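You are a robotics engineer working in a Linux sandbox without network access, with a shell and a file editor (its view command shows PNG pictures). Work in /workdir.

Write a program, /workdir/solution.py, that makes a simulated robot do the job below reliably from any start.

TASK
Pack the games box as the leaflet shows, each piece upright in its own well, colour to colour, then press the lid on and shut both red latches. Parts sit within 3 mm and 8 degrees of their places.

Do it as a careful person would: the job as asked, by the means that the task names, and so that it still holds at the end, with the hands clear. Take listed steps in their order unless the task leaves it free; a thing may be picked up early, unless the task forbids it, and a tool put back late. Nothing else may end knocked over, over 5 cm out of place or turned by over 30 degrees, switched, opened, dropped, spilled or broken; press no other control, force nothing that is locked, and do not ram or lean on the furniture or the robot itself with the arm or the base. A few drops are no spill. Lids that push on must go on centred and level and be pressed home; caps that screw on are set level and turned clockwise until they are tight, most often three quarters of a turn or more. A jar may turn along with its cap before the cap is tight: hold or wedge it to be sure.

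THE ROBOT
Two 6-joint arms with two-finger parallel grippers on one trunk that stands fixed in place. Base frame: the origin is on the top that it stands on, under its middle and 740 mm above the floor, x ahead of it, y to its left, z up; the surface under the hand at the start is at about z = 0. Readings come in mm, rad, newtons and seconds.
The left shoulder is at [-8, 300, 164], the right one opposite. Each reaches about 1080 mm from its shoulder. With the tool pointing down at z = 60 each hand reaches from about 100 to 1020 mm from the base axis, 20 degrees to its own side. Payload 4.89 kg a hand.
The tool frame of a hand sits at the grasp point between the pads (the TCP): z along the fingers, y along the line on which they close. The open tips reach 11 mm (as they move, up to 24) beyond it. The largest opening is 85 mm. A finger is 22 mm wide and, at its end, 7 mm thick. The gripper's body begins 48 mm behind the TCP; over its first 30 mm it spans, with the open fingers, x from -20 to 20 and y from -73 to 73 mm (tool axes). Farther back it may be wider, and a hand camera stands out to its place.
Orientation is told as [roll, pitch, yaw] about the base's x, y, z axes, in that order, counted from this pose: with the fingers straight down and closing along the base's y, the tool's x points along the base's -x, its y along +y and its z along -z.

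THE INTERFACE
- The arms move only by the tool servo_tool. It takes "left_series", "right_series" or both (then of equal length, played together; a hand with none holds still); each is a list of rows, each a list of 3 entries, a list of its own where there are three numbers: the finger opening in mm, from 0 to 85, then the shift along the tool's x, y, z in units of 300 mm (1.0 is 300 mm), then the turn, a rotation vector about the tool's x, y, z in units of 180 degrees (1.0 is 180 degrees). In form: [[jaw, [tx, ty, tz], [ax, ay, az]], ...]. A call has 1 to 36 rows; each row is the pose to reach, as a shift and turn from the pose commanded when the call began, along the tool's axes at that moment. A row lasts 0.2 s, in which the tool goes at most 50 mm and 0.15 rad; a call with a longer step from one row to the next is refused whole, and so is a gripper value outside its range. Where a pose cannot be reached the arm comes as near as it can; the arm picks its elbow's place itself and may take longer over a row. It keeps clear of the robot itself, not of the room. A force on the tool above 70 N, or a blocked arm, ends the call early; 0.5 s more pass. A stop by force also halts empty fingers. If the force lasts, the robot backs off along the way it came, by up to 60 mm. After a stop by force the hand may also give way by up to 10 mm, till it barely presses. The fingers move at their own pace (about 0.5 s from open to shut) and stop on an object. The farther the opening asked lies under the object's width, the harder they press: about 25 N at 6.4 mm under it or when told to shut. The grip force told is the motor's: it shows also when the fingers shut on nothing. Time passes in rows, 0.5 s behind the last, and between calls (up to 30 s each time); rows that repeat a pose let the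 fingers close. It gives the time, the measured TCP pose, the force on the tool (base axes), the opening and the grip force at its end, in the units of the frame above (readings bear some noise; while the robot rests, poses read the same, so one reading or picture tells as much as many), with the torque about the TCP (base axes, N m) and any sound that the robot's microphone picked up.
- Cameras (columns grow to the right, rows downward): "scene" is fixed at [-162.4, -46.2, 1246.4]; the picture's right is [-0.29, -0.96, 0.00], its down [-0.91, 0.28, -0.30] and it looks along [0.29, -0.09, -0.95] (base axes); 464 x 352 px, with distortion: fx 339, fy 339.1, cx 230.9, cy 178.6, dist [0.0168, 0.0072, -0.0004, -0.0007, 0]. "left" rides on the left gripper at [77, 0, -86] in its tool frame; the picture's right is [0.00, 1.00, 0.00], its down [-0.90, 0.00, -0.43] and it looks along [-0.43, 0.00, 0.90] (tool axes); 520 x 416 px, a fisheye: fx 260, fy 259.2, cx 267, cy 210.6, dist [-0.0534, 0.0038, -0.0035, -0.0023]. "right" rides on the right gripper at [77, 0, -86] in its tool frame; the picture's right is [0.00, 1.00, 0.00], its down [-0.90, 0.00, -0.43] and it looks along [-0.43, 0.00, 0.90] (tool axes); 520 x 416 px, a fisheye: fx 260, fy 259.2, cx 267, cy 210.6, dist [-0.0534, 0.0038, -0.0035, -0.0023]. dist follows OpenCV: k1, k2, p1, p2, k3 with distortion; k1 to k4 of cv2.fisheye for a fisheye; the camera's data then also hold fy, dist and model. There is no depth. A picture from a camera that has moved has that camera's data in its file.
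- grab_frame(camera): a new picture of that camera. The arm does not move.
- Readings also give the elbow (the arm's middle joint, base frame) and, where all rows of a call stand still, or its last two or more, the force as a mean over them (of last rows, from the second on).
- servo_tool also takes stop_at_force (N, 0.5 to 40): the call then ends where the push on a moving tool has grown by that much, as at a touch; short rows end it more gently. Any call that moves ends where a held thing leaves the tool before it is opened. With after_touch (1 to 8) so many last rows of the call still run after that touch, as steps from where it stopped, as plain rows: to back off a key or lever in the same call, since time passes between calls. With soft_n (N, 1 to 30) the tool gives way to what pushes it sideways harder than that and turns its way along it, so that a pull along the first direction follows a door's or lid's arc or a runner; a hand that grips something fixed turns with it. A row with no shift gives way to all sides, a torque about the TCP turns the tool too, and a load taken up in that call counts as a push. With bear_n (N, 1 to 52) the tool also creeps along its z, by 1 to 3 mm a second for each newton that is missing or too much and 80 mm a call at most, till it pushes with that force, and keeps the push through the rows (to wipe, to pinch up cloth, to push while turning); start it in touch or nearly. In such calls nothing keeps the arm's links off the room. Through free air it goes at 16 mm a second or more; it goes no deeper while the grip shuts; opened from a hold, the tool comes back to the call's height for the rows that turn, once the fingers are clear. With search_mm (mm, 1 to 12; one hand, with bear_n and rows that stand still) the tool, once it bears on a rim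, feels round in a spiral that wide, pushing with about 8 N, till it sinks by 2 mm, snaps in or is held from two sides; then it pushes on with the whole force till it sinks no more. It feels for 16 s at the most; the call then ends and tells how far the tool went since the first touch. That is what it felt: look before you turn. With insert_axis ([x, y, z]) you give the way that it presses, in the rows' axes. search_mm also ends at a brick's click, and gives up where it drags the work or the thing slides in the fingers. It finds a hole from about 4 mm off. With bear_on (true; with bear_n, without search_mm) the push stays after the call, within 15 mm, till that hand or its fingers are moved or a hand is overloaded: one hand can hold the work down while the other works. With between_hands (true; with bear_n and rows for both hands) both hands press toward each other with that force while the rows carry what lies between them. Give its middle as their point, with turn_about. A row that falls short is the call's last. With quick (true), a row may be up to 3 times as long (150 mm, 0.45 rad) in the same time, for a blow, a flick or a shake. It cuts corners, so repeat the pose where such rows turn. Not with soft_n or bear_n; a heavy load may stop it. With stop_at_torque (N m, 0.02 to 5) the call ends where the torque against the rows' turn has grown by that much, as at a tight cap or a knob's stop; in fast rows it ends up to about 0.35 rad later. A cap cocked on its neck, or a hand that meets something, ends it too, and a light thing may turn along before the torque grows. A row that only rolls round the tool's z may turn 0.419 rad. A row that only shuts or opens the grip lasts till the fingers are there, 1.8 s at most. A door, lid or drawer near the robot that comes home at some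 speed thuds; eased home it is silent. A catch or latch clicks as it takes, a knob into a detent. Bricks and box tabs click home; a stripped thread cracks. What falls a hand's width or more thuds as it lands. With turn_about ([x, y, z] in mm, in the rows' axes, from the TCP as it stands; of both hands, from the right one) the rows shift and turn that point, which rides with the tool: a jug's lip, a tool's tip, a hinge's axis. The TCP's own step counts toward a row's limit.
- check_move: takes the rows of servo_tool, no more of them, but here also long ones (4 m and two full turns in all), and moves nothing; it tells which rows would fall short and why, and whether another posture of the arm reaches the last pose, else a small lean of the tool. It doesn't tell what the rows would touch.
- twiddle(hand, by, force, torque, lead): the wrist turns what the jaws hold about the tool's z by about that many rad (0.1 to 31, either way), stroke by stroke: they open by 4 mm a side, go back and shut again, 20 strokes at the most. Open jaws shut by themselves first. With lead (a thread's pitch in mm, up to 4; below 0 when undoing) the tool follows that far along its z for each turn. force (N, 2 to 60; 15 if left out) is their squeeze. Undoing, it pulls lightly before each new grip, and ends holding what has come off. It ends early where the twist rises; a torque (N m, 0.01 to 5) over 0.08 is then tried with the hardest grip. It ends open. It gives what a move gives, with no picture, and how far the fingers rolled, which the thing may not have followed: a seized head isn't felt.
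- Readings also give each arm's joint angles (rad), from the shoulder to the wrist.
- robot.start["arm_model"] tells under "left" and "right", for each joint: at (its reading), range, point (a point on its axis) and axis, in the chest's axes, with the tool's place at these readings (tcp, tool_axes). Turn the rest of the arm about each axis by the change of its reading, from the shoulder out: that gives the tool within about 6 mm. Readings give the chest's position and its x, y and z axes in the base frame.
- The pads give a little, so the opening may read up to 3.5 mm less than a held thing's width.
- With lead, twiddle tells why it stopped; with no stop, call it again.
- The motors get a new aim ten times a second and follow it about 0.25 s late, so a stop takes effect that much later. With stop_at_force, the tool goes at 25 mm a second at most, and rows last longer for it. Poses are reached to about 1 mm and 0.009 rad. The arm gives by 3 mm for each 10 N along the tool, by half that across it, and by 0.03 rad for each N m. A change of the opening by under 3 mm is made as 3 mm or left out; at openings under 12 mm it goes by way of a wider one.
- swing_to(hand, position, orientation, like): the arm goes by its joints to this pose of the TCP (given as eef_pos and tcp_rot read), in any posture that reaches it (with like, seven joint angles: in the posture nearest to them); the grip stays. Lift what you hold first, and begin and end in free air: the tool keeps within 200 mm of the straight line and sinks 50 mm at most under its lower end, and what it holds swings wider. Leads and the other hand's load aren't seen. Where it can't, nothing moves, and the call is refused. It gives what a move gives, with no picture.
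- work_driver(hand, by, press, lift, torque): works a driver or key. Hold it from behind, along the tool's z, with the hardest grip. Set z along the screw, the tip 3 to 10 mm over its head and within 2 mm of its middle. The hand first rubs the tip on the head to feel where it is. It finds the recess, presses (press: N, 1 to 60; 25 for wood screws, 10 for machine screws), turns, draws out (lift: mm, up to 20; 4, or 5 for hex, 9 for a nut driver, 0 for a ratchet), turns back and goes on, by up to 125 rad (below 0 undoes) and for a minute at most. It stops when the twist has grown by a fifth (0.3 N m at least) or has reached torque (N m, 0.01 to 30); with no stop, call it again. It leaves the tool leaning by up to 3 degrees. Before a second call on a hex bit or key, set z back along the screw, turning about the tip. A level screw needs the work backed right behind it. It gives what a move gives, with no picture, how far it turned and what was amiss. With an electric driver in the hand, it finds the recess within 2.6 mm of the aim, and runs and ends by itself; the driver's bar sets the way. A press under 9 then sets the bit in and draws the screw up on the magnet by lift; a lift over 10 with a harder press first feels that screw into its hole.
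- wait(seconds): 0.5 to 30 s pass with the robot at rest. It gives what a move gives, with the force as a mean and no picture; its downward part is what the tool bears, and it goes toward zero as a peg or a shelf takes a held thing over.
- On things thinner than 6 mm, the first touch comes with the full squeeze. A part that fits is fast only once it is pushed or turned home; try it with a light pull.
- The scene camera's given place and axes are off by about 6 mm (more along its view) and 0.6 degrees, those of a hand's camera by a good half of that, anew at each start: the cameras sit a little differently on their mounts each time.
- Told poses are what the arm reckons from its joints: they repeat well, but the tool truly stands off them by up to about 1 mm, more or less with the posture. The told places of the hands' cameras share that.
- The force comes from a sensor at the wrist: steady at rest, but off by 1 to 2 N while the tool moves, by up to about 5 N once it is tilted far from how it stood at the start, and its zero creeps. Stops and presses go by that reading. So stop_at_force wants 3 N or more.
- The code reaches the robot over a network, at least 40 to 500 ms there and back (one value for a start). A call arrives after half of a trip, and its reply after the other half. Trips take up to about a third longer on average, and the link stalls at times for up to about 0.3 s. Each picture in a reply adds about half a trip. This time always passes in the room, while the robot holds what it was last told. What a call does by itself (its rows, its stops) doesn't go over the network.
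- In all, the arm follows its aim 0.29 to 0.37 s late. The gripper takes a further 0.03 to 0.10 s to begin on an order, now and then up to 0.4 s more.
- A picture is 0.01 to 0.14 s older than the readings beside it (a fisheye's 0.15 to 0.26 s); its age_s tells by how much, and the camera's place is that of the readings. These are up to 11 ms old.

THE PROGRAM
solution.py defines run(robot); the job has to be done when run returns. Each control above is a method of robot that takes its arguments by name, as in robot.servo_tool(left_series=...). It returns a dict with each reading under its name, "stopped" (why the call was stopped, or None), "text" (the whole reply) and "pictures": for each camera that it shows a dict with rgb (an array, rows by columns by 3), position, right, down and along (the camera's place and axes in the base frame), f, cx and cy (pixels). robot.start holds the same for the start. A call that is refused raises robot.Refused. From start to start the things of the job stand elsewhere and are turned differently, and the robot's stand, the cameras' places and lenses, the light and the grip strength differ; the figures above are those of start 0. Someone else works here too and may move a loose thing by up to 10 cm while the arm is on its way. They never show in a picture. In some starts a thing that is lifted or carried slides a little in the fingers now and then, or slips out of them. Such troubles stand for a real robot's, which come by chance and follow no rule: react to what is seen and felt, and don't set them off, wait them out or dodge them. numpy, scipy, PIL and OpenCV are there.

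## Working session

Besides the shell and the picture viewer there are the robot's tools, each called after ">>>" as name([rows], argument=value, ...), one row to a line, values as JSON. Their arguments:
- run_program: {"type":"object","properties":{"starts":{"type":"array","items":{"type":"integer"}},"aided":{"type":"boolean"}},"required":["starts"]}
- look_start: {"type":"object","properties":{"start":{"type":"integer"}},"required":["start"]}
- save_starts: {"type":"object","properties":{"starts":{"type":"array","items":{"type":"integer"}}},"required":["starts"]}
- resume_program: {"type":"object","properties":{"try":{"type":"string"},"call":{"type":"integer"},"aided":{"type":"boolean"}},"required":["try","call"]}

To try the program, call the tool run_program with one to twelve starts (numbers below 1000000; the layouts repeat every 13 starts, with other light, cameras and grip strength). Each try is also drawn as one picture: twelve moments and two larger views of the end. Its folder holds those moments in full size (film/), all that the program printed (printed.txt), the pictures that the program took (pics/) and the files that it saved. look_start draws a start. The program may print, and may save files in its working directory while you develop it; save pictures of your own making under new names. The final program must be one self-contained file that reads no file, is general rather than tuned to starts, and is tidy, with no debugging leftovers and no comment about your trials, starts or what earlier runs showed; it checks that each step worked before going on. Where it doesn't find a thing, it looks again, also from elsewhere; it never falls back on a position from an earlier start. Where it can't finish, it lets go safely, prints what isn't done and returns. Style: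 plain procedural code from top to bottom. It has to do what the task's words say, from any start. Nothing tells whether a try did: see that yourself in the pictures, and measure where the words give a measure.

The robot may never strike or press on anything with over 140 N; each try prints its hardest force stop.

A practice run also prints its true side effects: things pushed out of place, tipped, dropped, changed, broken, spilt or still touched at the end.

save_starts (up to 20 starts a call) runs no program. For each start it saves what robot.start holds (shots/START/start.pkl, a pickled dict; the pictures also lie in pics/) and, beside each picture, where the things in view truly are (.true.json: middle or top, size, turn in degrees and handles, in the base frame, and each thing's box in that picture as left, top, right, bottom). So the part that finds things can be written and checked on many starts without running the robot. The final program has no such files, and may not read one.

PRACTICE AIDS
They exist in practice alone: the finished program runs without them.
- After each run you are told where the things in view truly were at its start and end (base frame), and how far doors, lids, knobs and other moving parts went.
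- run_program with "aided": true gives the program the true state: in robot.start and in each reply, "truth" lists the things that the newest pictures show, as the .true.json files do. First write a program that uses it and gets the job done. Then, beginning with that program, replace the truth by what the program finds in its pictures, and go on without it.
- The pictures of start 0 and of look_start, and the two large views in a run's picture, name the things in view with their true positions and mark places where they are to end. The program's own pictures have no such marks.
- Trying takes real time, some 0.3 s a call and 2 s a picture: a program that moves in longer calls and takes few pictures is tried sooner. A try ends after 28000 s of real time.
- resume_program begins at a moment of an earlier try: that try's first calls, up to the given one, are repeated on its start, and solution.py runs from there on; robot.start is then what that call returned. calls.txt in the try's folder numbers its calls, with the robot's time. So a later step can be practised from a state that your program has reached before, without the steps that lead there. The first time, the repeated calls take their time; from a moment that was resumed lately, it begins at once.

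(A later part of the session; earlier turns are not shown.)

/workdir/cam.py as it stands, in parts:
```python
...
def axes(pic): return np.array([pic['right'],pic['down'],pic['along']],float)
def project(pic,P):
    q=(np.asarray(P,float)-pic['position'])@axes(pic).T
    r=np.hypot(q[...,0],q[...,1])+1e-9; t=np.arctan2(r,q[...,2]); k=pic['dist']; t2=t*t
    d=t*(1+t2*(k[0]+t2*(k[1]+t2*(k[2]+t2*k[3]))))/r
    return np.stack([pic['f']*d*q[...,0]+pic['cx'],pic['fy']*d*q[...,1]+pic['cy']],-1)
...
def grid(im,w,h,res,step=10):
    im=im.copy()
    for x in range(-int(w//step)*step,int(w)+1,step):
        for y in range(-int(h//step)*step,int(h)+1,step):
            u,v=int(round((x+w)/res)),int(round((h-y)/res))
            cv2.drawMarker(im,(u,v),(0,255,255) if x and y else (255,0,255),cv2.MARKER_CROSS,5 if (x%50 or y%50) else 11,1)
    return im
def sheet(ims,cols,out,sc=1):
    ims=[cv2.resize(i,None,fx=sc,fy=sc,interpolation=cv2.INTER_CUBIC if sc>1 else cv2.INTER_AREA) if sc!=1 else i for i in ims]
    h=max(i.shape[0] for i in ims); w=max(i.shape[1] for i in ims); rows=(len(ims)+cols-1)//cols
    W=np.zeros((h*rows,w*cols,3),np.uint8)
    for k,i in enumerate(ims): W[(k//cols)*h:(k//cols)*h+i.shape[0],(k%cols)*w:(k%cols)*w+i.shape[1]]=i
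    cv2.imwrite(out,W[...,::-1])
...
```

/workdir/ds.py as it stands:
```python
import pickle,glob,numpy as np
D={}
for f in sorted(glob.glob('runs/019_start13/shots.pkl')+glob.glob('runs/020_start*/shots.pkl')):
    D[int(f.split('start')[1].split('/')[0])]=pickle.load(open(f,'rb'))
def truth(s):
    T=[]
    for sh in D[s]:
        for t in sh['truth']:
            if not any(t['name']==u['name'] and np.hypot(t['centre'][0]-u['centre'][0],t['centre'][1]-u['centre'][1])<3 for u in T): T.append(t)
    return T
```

View /workdir/v/a.png

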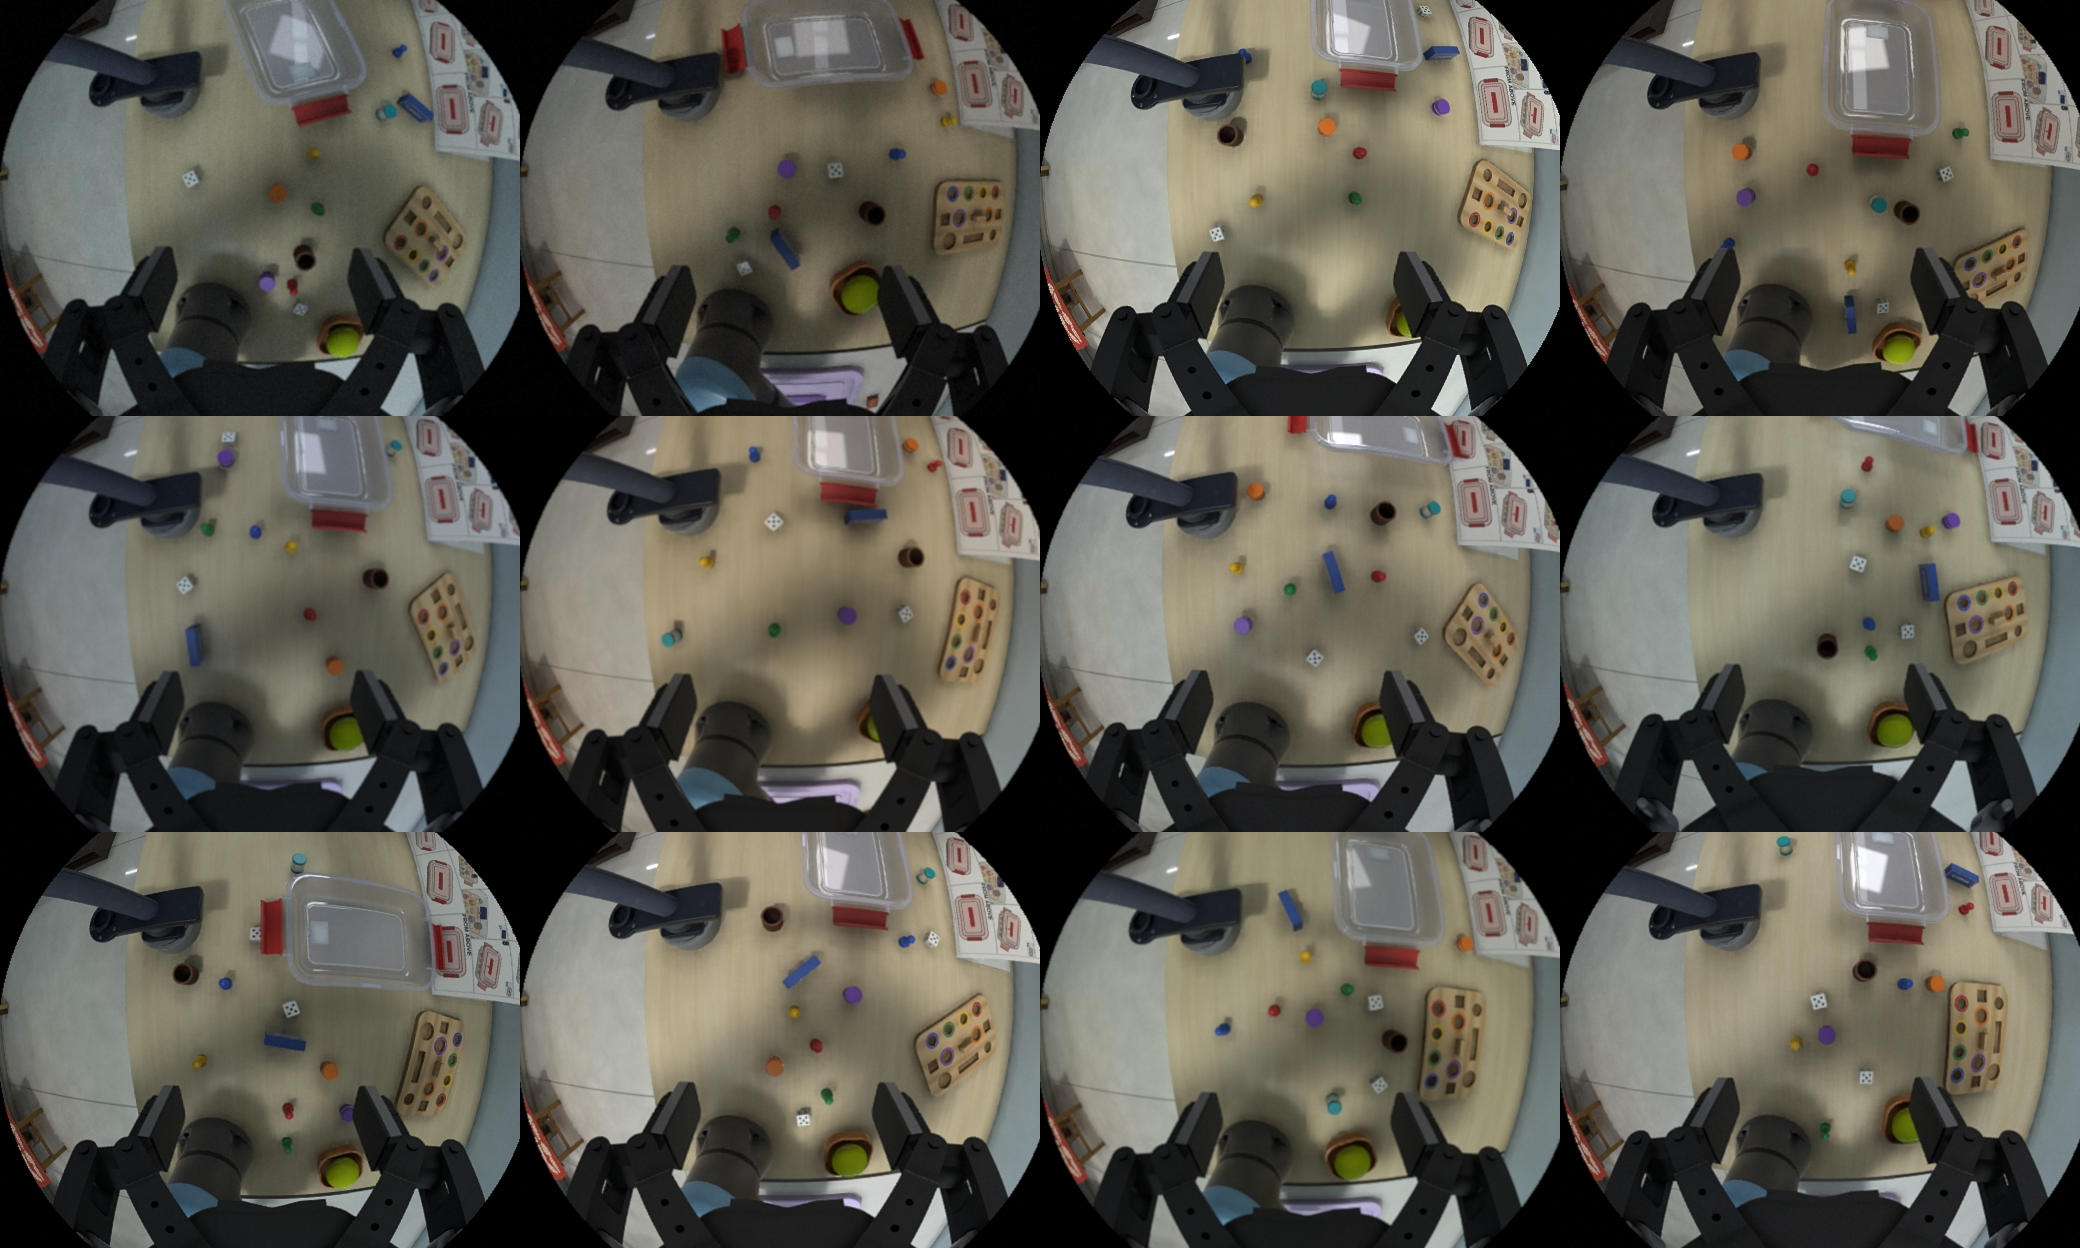

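```bash
cd /workdir && cat > c1.py <<'EOF'
from cam import *
from ds import *
np.set_printoptions(suppress=True,precision=2,linewidth=160)
def white(s,hand):
    out=[]
    for sh in D[s][:6]:
        if sh['hand']!=hand: continue
        X,Y=np.meshgrid(np.arange(0,450,6),np.arange(-350,350,6)); P=np.stack([X,Y,0*X],-1).reshape(-1,3)
        uv=project(sh['pic'],P); ok=(uv[:,0]>60)&(uv[:,0]<460)&(uv[:,1]>10)&(uv[:,1]<250)
        out.append(sh['pic']['rgb'][uv[ok,1].astype(int),uv[ok,0].astype(int)])
    return np.median(np.vstack(out),0)
tiles=[]
for s in D:
    W={h:white(s,h) for h in ('left','right')}
    print(s,W['left'],W['right'],[ (round(float(D[s][i]['pic']['f'])),round(float(D[s][i]['pic']['cx'])),round(float(D[s][i]['pic']['cy']))) for i in (0,3)], [((D[s][i]['pic']['position']-D[s][i]['p'])@D[s][i]['R']).round(1) for i in (0,3)])
S=pickle.load(open('runs/013_start4/shots.pkl','rb'))
print([(i,s['tag']) for i,s in enumerate(S)])
S=pickle.load(open('runs/014_start4/shots.pkl','rb'))
print([(i,s['tag']) for i,s in enumerate(S)])
S=pickle.load(open('runs/012_start4/shots.pkl','rb'))
print([(i,s['tag']) for i,s in enumerate(S)])
EOF
python c1.py; python -c "
from cam import *
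S=pickle.load(open('runs/013_start4/shots.pkl','rb'))
sheet([s['pic']['rgb'] for s in S],4,'v/a.png')
"
```

```text
13 [113. 114. 102.] [101. 103.  98.] [(260, 267, 211), (260, 267, 211)] [array([ 77. ,   0.5, -86.2]), array([ 76.4,  -0. , -86.4])]
14 [108. 101.  86.] [100. 100.  90.] [(260, 267, 211), (260, 267, 211)] [array([ 76.3,  -0.4, -86.3]), array([ 77.5,   0.2, -85.8])]
15 [149. 142. 122.] [113. 117. 107.] [(260, 267, 211), (260, 267, 211)] [array([ 77.3,  -0.4, -85.9]), array([ 76.4,   0.6, -86.2])]
16 [117. 110.  93.] [115. 108.  94.] [(260, 267, 211), (260, 267, 211)] [array([ 77.3,  -0.1, -85.8]), array([ 76.3,   0.2, -86.5])]
17 [113. 112. 102.] [134. 133. 123.] [(260, 267, 211), (260, 267, 211)] [array([ 76. ,   0.2, -86.3]), array([ 77.2,  -0.6, -85.8])]
18 [139. 128. 106.] [152. 139. 120.] [(260, 267, 211), (260, 267, 211)] [array([ 76.3,  -0.4, -86. ]), array([ 77.6,  -0.1, -86. ])]
19 [124. 118. 102.] [109. 108.  95.] [(260, 267, 211), (260, 267, 211)] [array([ 76.8,   1.3, -86.2]), array([ 76.5,  -0.9, -86.6])]
20 [135. 135. 118.] [116. 111.  94.] [(260, 267, 211), (260, 267, 211)] [array([ 76.4,   0.5, -86. ]), array([ 76.8,  -1. , -86.2])]
21 [113. 112.  99.] [130. 124. 108.] [(260, 267, 211), (260, 267, 211)] [array([ 75.9,   0.3, -86. ]), array([ 77.6,  -0.5, -86.1])]
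22 [150. 141. 122.] [112. 112. 101.] [(260, 267, 211), (260, 267, 211)] [array([ 77.7,  -0.4, -85.7]), array([ 76.3,   0.3, -86.6])]
24 [129. 124. 105.] [121. 117.  98.] [(260, 267, 211), (260, 267, 211)] [array([ 76.3,   0.5, -86.1]), array([ 76.8,  -0.9, -85.9])]
25 [144. 137. 121.] [158. 149. 132.] [(260, 267, 211), (260, 267, 211)] [array([ 76.6,  -0.4, -86.2]), array([ 77.5,   0. , -86.1])]
[(0, 'pawn hover'), (1, 'pawn held'), (2, 'pawn over'), (3, 'pawn placed'), (4, 'dice shaker hover'), (5, 'dice shaker held'), (6, 'dice shaker over'), (7, 'dice shaker placed'), (8, 'counter tub hover'), (9, 'counter tub held'), (10, 'counter tub over'), (11, 'counter tub placed'), (12, 'sand timer hover'), (13, 'sand timer held'), (14, 'sand timer over'), (15, 'sand timer placed')]
[(0, 'pawn hover'), (1, 'pawn over'), (2, 'pawn placed')]
[(0, 'ins'), (1, 'ins'), (2, 'inscal'), (3, 'inscal'), (4, 'inscal'), (5, 'inshand'), (6, 'inshand'), (7, 'insbox'), (8, 'insbox'), (9, 'insbox'), (10, 'pawnside')]
```

View /workdir/v/a.png

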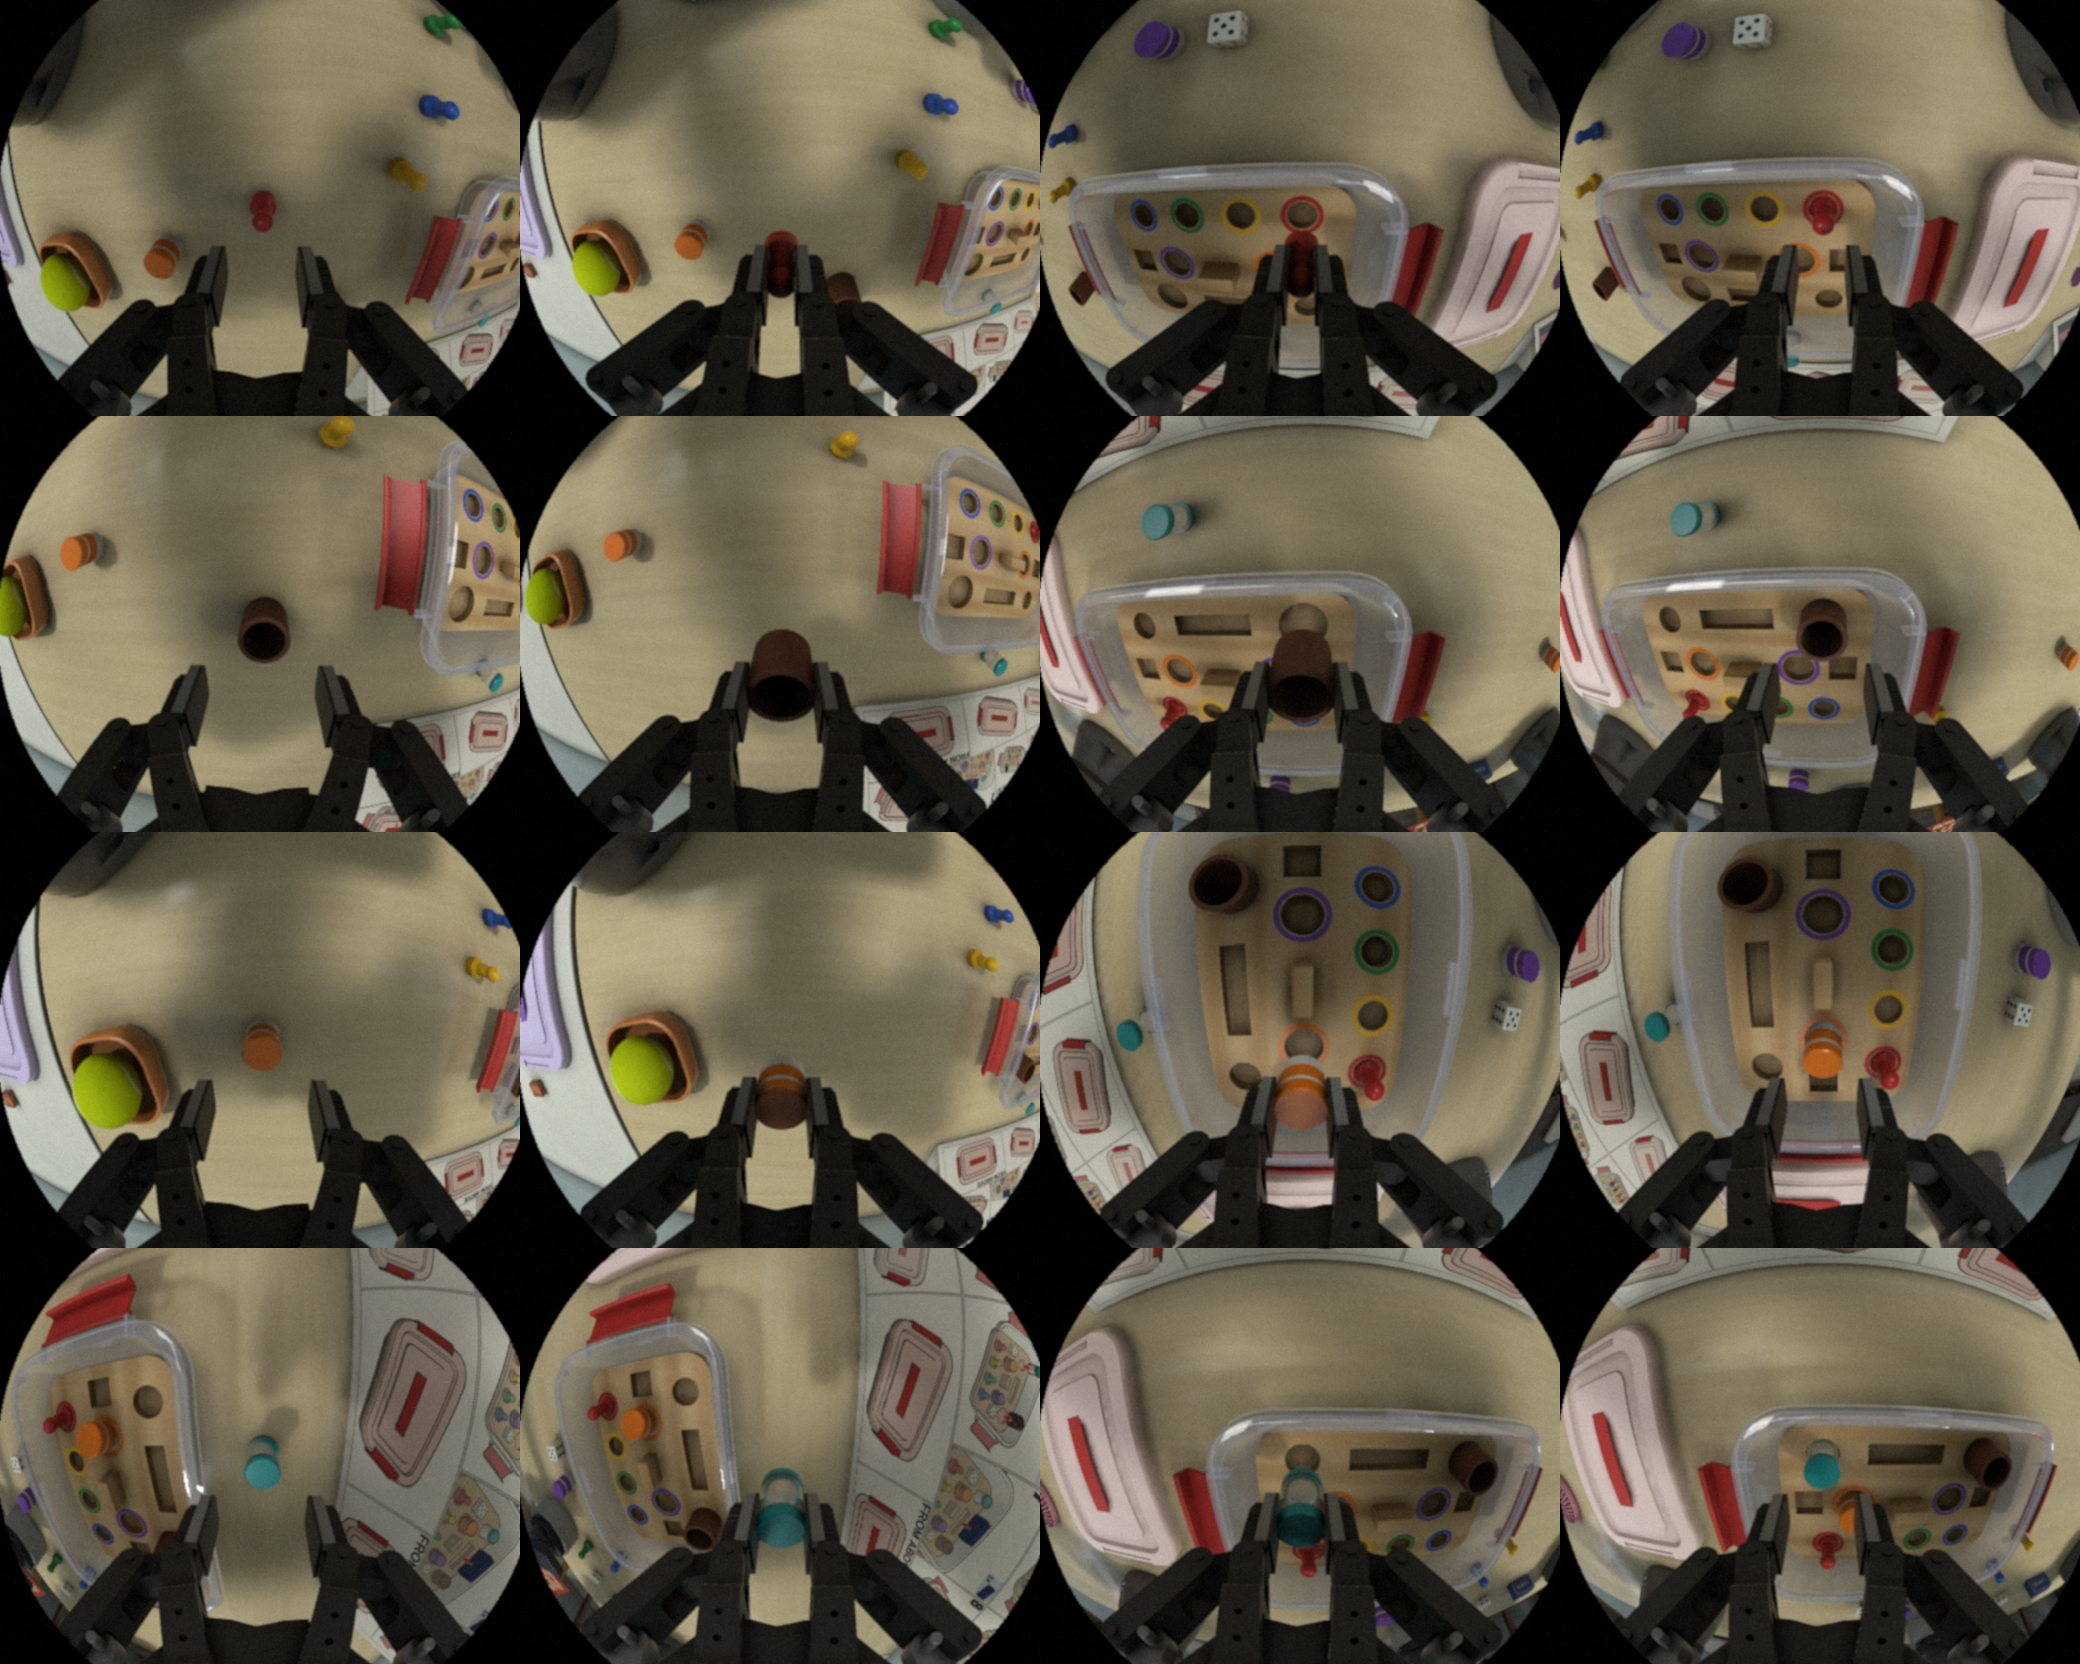

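```bash
cd /workdir && cat > c1.py <<'EOF'
from cam import *
from ds import *
np.set_printoptions(suppress=True,precision=3,linewidth=200)
for s in D:
    o=[]
    for i in (0,1,3,6,7):
        sh=D[s][i]; A=axes(sh['pic'])@sh['R']
        o.append('%5.1f %s'%(np.degrees(np.arctan2(-A[2,0],A[2,2])),((sh['pic']['position']-sh['p'])@sh['R']).round(1)))
    print(s,*o,D[s][0]['width'],D[s][0]['pic']['dist'],D[s][0]['pic']['cy'])
sheet([D[s][i]['pic']['rgb'][200:] for s in (13,14,15,16) for i in (0,1,2)],3,'v/a.png')
EOF
python c1.py
```

```text
13  25.5 [ 77.    0.5 -86.2]  25.4 [ 76.3   0.5 -86.1]  25.5 [ 76.4  -0.  -86.4]  25.5 [ 76.6   0.6 -86.1]  25.5 [ 77.2  -0.1 -86.3] 85.2 [-0.053  0.004 -0.004 -0.002] 210.6
14  25.4 [ 76.3  -0.4 -86.3]  25.4 [ 77.4  -0.6 -85.8]  25.5 [ 77.5   0.2 -85.8]  25.5 [ 76.9  -0.6 -86.1]  25.5 [ 76.2   0.  -86.1] 85.1 [-0.053  0.004 -0.004 -0.002] 210.6
15  25.5 [ 77.3  -0.4 -85.9]  25.5 [ 77.4   0.5 -85.9]  25.5 [ 76.4   0.6 -86.2]  25.5 [ 77.2   0.3 -86.3]  25.4 [ 76.6  -0.5 -86.4] 85.2 [-0.053  0.004 -0.004 -0.002] 210.6
16  25.5 [ 77.3  -0.1 -85.8]  25.5 [ 76.9   0.5 -85.9]  25.5 [ 76.3   0.2 -86.5]  25.4 [ 77.5   0.4 -86.4]  25.5 [ 77.   -0.7 -86.4] 85.1 [-0.053  0.004 -0.004 -0.002] 210.6
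17  25.4 [ 76.    0.2 -86.3]  25.5 [ 76.8  -0.9 -85.9]  25.5 [ 77.2  -0.6 -85.8]  25.4 [ 76.3  -0.5 -86.4]  25.5 [ 76.7   0.6 -86.1] 85.0 [-0.053  0.004 -0.004 -0.002] 210.6
18  25.6 [ 76.3  -0.4 -86. ]  25.4 [ 76.9  -0.9 -86.2]  25.5 [ 77.6  -0.1 -86. ]  25.6 [ 76.9  -0.6 -86.3]  25.5 [ 76.2   0.  -86.2] 85.2 [-0.053  0.004 -0.004 -0.002] 210.6
19  25.5 [ 76.8   1.3 -86.2]  25.4 [ 75.6  -0.2 -86.3]  25.4 [ 76.5  -0.9 -86.6]  25.5 [ 76.4  -0.2 -86.3]  25.5 [ 77.5   0.6 -86.3] 85.2 [-0.053  0.004 -0.004 -0.002] 210.6
20  25.5 [ 76.4   0.5 -86. ]  25.5 [ 75.9  -0.4 -86.3]  25.4 [ 76.8  -1.  -86.2]  25.4 [ 76.3  -0.1 -86.4]  25.5 [ 77.1   0.9 -86.2] 85.1 [-0.053  0.004 -0.004 -0.002] 210.6
21  25.5 [ 75.9   0.3 -86. ]  25.5 [ 76.4  -1.2 -85.7]  25.5 [ 77.6  -0.5 -86.1]  25.6 [ 76.1  -0.5 -86.2]  25.4 [ 76.4   0.8 -86.3] 85.2 [-0.053  0.004 -0.004 -0.002] 210.6
22  25.6 [ 77.7  -0.4 -85.7]  25.5 [ 77.    0.9 -86.1]  25.4 [ 76.3   0.3 -86.6]  25.5 [ 77.4   0.5 -86.6]  25.4 [ 76.7  -0.8 -86.2] 85.1 [-0.053  0.004 -0.004 -0.002] 210.6
24  25.5 [ 76.3   0.5 -86.1]  25.4 [ 76.3  -0.6 -86.2]  25.5 [ 76.8  -0.9 -85.9]  25.4 [ 76.   -0.5 -86.3]  25.4 [ 76.7   0.8 -86.3] 85.1 [-0.053  0.004 -0.004 -0.002] 210.6
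25  25.5 [ 76.6  -0.4 -86.2]  25.6 [ 77.4  -0.6 -85.8]  25.4 [ 77.5   0.  -86.1]  25.6 [ 77.1  -0.5 -86.4]  25.5 [ 76.   -0.  -86.2] 85.0 [-0.053  0.004 -0.004 -0.002] 210.6
```

View /workdir/v/a.png

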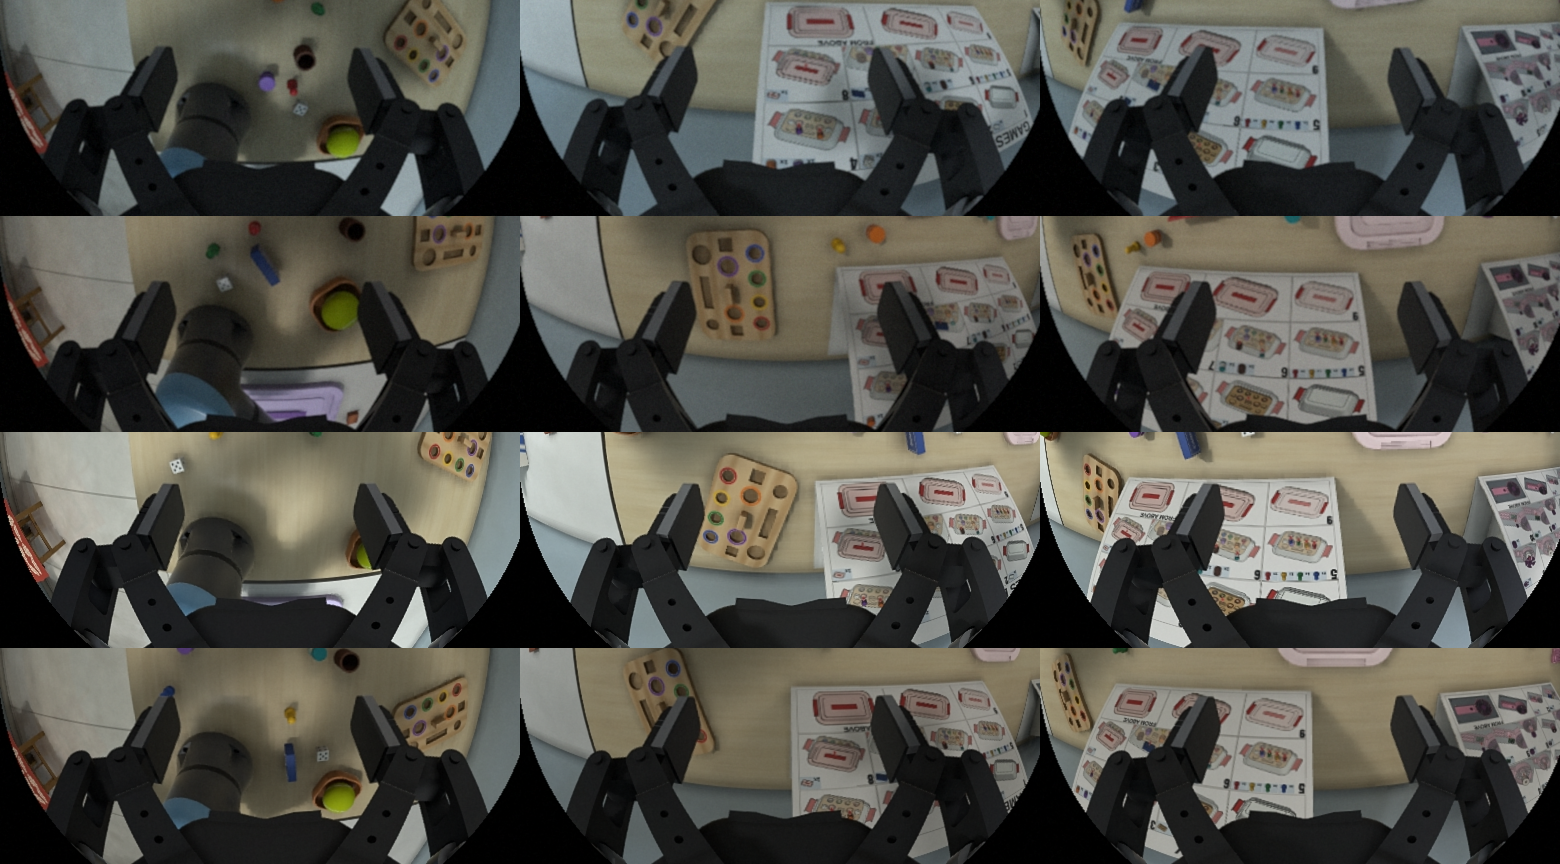

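```bash
cd /workdir && cat > c1.py <<'EOF'
from cam import *
from ds import *
np.set_printoptions(suppress=True,precision=2,linewidth=220)
for s in list(D)[:5]:
    for h in ('left','right'):
        print(s,h,*[(sh['pic']['position']-sh['p']-sh['R']@[77,0,-86]).round(1) for sh in D[s] if sh['hand']==h])
S=pickle.load(open('runs/013_start4/shots.pkl','rb'))
print(*[(sh['pic']['position']-sh['p']-sh['R']@[77,0,-86]).round(1) for sh in S])
EOF
python c1.py
```

```text
13 left [ 0.5 -0.   0.2] [ 0.7  0.5 -0.1] [0.9 0.4 0.2] [0.8 0.1 0.2] [ 0.4  0.4 -0.1]
13 right [0.  0.7 0.2] [ 0.6  0.4 -0.1] [0.1 0.6 0.4] [0.4 0.6 0.1] [0.  0.2 0.3] [0.3 0.9 0.2] [0.5 0.8 0. ]
14 left [-0.4 -0.7  0.1] [-0.4 -0.6 -0.1] [-0.5 -0.4 -0.1] [-0.5 -0.4  0.1] [-0.4 -0.5  0.1]
14 right [-0.2 -0.5 -0. ] [-0.  -0.8  0.1] [-0.1 -0.5  0.2] [ 0.2 -0.6  0.1] [-0.3 -0.8  0.1] [-0.5 -0.5  0.1] [-0.2 -0.5  0.4]
15 left [-0.4  0.3 -0.1] [-0.4  0.5 -0. ] [-0.1  0.7  0.1] [-0.6 -0.  -0.3] [-0.   0.5 -0.1]
15 right [-0.6  0.6  0.1] [-0.3  0.1  0.1] [-0.5  0.3  0.5] [-0.2  0.2  0.3] [-0.6 -0.2  0.4] [-0.6  0.1  0.5] [-0.2  0.2  0.4]
16 left [-0.1  0.3 -0.1] [ 0.1  0.5 -0.2] [0.1 0.6 0.2] [-0.3  0.6 -0.1] [-0.   0.7 -0.1]
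16 right [-0.2  0.8  0.3] [-0.1  0.4  0.3] [-0.1  0.3  0.1] [-0.4  0.5  0.4] [-0.5  0.4  0.4] [-0.4  0.7  0.1] [-0.4  0.6  0.4]
17 left [ 0.2 -1.  -0. ] [ 0.2 -0.9 -0.2] [ 0.9 -0.7 -0.2] [ 0.5 -1.1 -0. ] [ 0.5 -0.3  0. ]
17 right [ 0.6 -0.2 -0.1] [ 0.9 -0.3  0.6] [ 0.9 -0.2  0.5] [ 0.7 -0.4  0.4] [ 0.4 -0.5  0.1] [ 0.5 -0.5  0.2] [ 0.3 -0.6  0.6]
[-0.5  0.3  0.1] [-0.9 -0.1  0.3] [-0.7  0.1  0.3] [-0.2 -0.1  0.1] [-0.6  0.3  0.4] [-0.3  0.5  0.4] [-1.1  0.3  0.3] [-0.8  0.1  0.3] [-0.6  0.2  0.1] [-0.7  0.   0.2] [-0.8  0.5  0.1] [-0.8  0.7  0.3] [-1.1 -0.1  0. ] [-0.4 -0.2  0.2] [-0.8  0.3  0.4] [-1.   0.3  0.4]
```

```bash
cd /workdir && cat > c1.py <<'EOF'
from cam import *
from ds import *
np.set_printoptions(suppress=True,precision=2,linewidth=220)
t=np.radians(25.5)
An=np.array([[0,1,0],[-np.cos(t),0,-np.sin(t)],[-np.sin(t),0,np.cos(t)]])
c=An@[77,0,-86]; print(c)
for s in list(D)[:5]:
    for h in ('left','right'):
        print(s,h,*[(sh['pic']['position']-sh['p']-c@axes(sh['pic'])).round(1) for sh in D[s] if sh['hand']==h])
        print('   rot',*[(np.degrees(Rot.from_matrix(axes(sh['pic']).T@An@sh['R'].T).as_rotvec())).round(2) for sh in D[s] if sh['hand']==h])
S=pickle.load(open('runs/013_start4/shots.pkl','rb'))
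print(*[(sh['pic']['position']-sh['p']-c@axes(sh['pic'])).round(1) for sh in S])
print(repr(S[0]['pic']['position'].tolist()),S[0]['pic']['along'].tolist(),S[0]['p'].tolist())
EOF
python c1.py
```

```text
[   0.    -32.48 -110.77]
13 left [0.4 0.  0.2] [ 0.5  0.4 -0.2] [0.7 0.5 0.1] [0.7 0.2 0.2] [ 0.3  0.4 -0.2]
   rot [0.02 0.06 0.04] [-0.05  0.09  0.07] [ 0.05  0.12 -0.02] [0.04 0.08 0.07] [-0.02  0.08  0.02]
13 right [-0.2  0.7  0.2] [ 0.5  0.5 -0.1] [-0.   0.5  0.3] [0.3 0.6 0.1] [0.  0.2 0.3] [0.  0.8 0.3] [ 0.3  0.9 -0.1]
   rot [-0.02  0.1   0.  ] [0.05 0.04 0.02] [-0.08  0.08  0.06] [0.01 0.03 0.01] [0.01 0.05 0.07] [-0.03  0.14  0.05] [-0.    0.1   0.02]
14 left [-0.5 -0.6  0. ] [-0.5 -0.5 -0.2] [-0.5 -0.3 -0.1] [-0.6 -0.3  0. ] [-0.4 -0.6  0. ]
   rot [ 0.06  0.03 -0.07] [ 0.08  0.06 -0.08] [ 0.08 -0.   -0.1 ] [ 0.04  0.02 -0.06] [ 0.06  0.05 -0.11]
14 right [-0.2 -0.4 -0. ] [-0.1 -0.8  0.1] [-0.2 -0.4  0.1] [ 0.2 -0.6  0.1] [-0.3 -0.8  0.1] [-0.3 -0.3  0.2] [-0.5 -0.4  0.2]
   rot [ 0.05 -0.   -0.07] [ 0.05  0.03 -0.14] [ 0.08  0.05 -0.15] [ 0.07  0.01 -0.11] [-0.    0.01 -0.03] [ 0.04 -0.01 -0.14] [ 0.12  0.07 -0.17]
15 left [-0.4  0.3 -0.1] [-0.4  0.4  0. ] [-0.2  0.7  0.1] [-0.6 -0.  -0.2] [ 0.   0.5 -0. ]
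   rot [-0.01  0.01  0.02] [-0.05 -0.02 -0.12] [ 0.01  0.05 -0.01] [-0.    0.02 -0.01] [ 0.06 -0.05 -0.07]
15 right [-0.5  0.6  0.1] [-0.3  0.1  0.1] [-0.5  0.2  0.5] [-0.1  0.2  0.4] [-0.5 -0.1  0.3] [-0.5  0.2  0.5] [-0.2  0.2  0.5]
   rot [ 0.02  0.   -0.06] [-0.03  0.02  0.06] [-0.02  0.01 -0.02] [ 0.04 -0.04 -0.07] [ 0.07 -0.06 -0.01] [-0.01 -0.04 -0.08] [ 0.01 -0.03  0.01]
16 left [-0.2  0.4 -0.2] [-0.   0.5 -0.2] [-0.1  0.7  0.1] [-0.5  0.6 -0.1] [-0.1  0.7 -0.2]
   rot [0.04 0.1  0.04] [-0.03  0.04  0.02] [0.01 0.13 0.03] [ 0.03  0.08 -0.03] [-0.02  0.06  0.03]
16 right [-0.3  0.8  0.3] [-0.3  0.5  0.2] [-0.3  0.4 -0. ] [-0.6  0.5  0.3] [-0.6  0.4  0.5] [-0.5  0.7  0.1] [-0.5  0.5  0.3]
   rot [0.03 0.04 0.07] [0.06 0.11 0.02] [ 0.07  0.14 -0.01] [ 0.08  0.09 -0.05] [0.01 0.03 0.  ] [ 0.03  0.06 -0.03] [-0.03  0.04 -0.04]
17 left [ 0.3 -0.9 -0.1] [ 0.2 -0.8 -0.2] [ 0.8 -0.6 -0.3] [ 0.6 -1.  -0.1] [ 0.4 -0.4 -0.1]
   rot [0.07 0.03 0.17] [-0.02  0.01  0.14] [-0.    0.08  0.12] [0.05 0.05 0.13] [-0.05  0.04  0.04]
17 right [ 0.4 -0.2 -0.1] [ 0.9 -0.   0.6] [0.7 0.  0.4] [ 0.6 -0.3  0.3] [ 0.6 -0.5  0.1] [ 0.5 -0.5  0.2] [ 0.2 -0.4  0.6]
   rot [0.   0.05 0.15] [0.04 0.01 0.14] [0.02 0.14 0.15] [-0.01  0.07  0.05] [ 0.03 -0.01  0.1 ] [ 0.06 -0.03  0.11] [0.07 0.06 0.09]
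[-0.3  0.3  0.3] [-0.7 -0.1  0.5] [-0.4  0.1  0.6] [-0.  -0.   0.2] [-0.4  0.3  0.6] [-0.2  0.4  0.5] [-0.9  0.4  0. ] [-0.6  0.2  0.1] [-0.3  0.2  0.3] [-0.5  0.1  0.4] [-0.6  0.5  0.1] [-0.5  0.7  0.3] [-0.8  0.  -0.1] [-0.3 -0.1  0.1] [-0.5  0.3  0.1] [-0.7  0.2  0.1]
[153.8, -182.9, 186.6] [0.4308, 0.002, -0.9025] [231.1, -183.0, 100.3]
```

```bash
cd /workdir && cat > c2.py <<'EOF'
from cam import *
from ds import *
import matplotlib; matplotlib.use('Agg')
import matplotlib.pyplot as plt
np.set_printoptions(suppress=True,precision=2,linewidth=160)
def white(s,hand):
    out=[]
    for sh in D[s][:6]:
        if sh['hand']!=hand: continue
        X,Y=np.meshgrid(np.arange(0,450,6),np.arange(-350,350,6)); P=np.stack([X,Y,0*X],-1).reshape(-1,3)
        uv=project(sh['pic'],P); ok=(uv[:,0]>60)&(uv[:,0]<460)&(uv[:,1]>10)&(uv[:,1]<250)
        out.append(sh['pic']['rgb'][uv[ok,1].astype(int),uv[ok,0].astype(int)])
    o=np.vstack(out)+1.; return np.median(o/o.mean(1,keepdims=True),0)
E=np.array([[1,-1,0],[1,1,-2]])/np.sqrt([[2],[6]])
pts=[];cols=[];lum=[]
for s in D:
    W={h:white(s,h) for h in ('left','right')}
    for sh in D[s]:
        rgb=cv2.GaussianBlur(sh['pic']['rgb'].astype(np.float32),(0,0),1); b=rgb/W[sh['hand']]
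        ch=(b@E.T)/(b.mean(2,keepdims=True)+10)
        for t in sh['truth']:
            if t['name'] not in ('pawn','die','counter tub','sand timer','dice shaker','card pack','games box lid','wooden insert','tennis ball') and 'latch' not in t['name']: continue
            u,v=project(sh['pic'],t['centre']).round().astype(int)
            if not(60<u<460 and 12<v<240): continue
            r=9 if 'lid' not in t['name'] and 'insert' not in t['name'] else 25
            v0=max(v-r,0)
            c=ch[v0:v+r+1,u-r:u+r+1].reshape(-1,2); p=rgb[v0:v+r+1,u-r:u+r+1].reshape(-1,3)
            k=np.argsort(-np.linalg.norm(c,axis=1))[:30] if r==9 else np.arange(len(c))
            pts.append(np.median(c[k],0)); cols.append(np.median(p[k],0)/255); lum.append(t['name'])
        for _ in range(6):
            u,v=project(sh['pic'],[np.random.uniform(100,400),np.random.uniform(-400,-100),0]).round().astype(int)
            if 60<u<460 and 12<v<240: pts.append(ch[v,u]); cols.append(np.zeros(3)); lum.append('table')
pts=np.array(pts); cols=np.array(cols); lum=np.array(lum)
plt.figure(figsize=(12,11))
for n,m in zip(sorted(set(lum)),'soD^v<>*xP+h'):
    k=lum==n; plt.scatter(*pts[k].T,c=np.clip(cols[k]*1.3,0,1),marker=m,s=14,label=n)
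plt.legend(); plt.grid(); plt.axis('equal'); plt.tight_layout(); plt.savefig('v/a.png',dpi=90)
EOF
python c2.py 2>&1 | tail -3
```

```text
    import matplotlib; matplotlib.use('Agg')
    ^^^^^^^^^^^^^^^^^
ModuleNotFoundError: No module named 'matplotlib'
```

View /workdir/v/a.png

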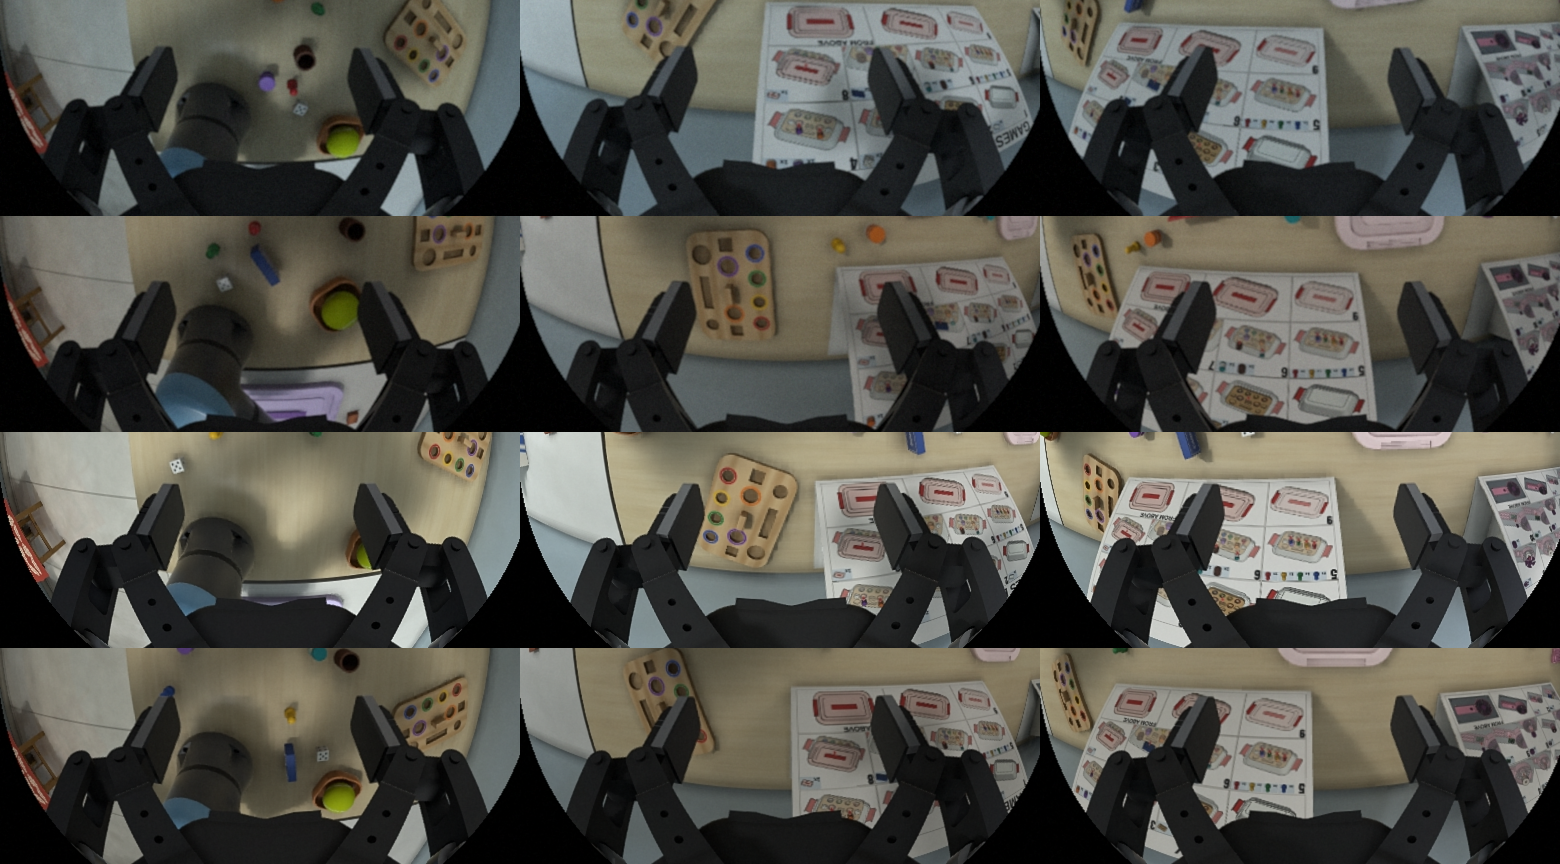

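```bash
cd /workdir && python - <<'EOF'
s=open('c2.py').read()
s=s.replace("import matplotlib; matplotlib.use('Agg')\nimport matplotlib.pyplot as plt\n","")
s=s[:s.index("plt.figure")]+'''
im=np.full((900,900,3),255,np.uint8); sc=300
for g in np.arange(-1.25,1.51,.25):
    cv2.line(im,(int(400+g*sc),0),(int(400+g*sc),899),(220,220,220) if g else (150,150,150)); cv2.line(im,(0,int(450-g*sc)),(899,int(450-g*sc)),(220,220,220) if g else (150,150,150))
for p,c,n in zip(pts,cols,lum):
    ch={'pawn':'o','die':'d','counter tub':'T','sand timer':'s','dice shaker':'k','card pack':'c','games box lid':'L','wooden insert':'i','tennis ball':'b','table':'.'}.get(n,'x')
    cv2.putText(im,ch,(int(396+p[0]*sc),int(454-p[1]*sc)),0,.36,tuple(float(x) for x in np.clip(c*300,0,230)[::-1]),1,cv2.LINE_AA)
cv2.imwrite('v/b.png',im)
'''
open('c2.py','w').write(s)
EOF
python c2.py
```

```text
(no output)
```

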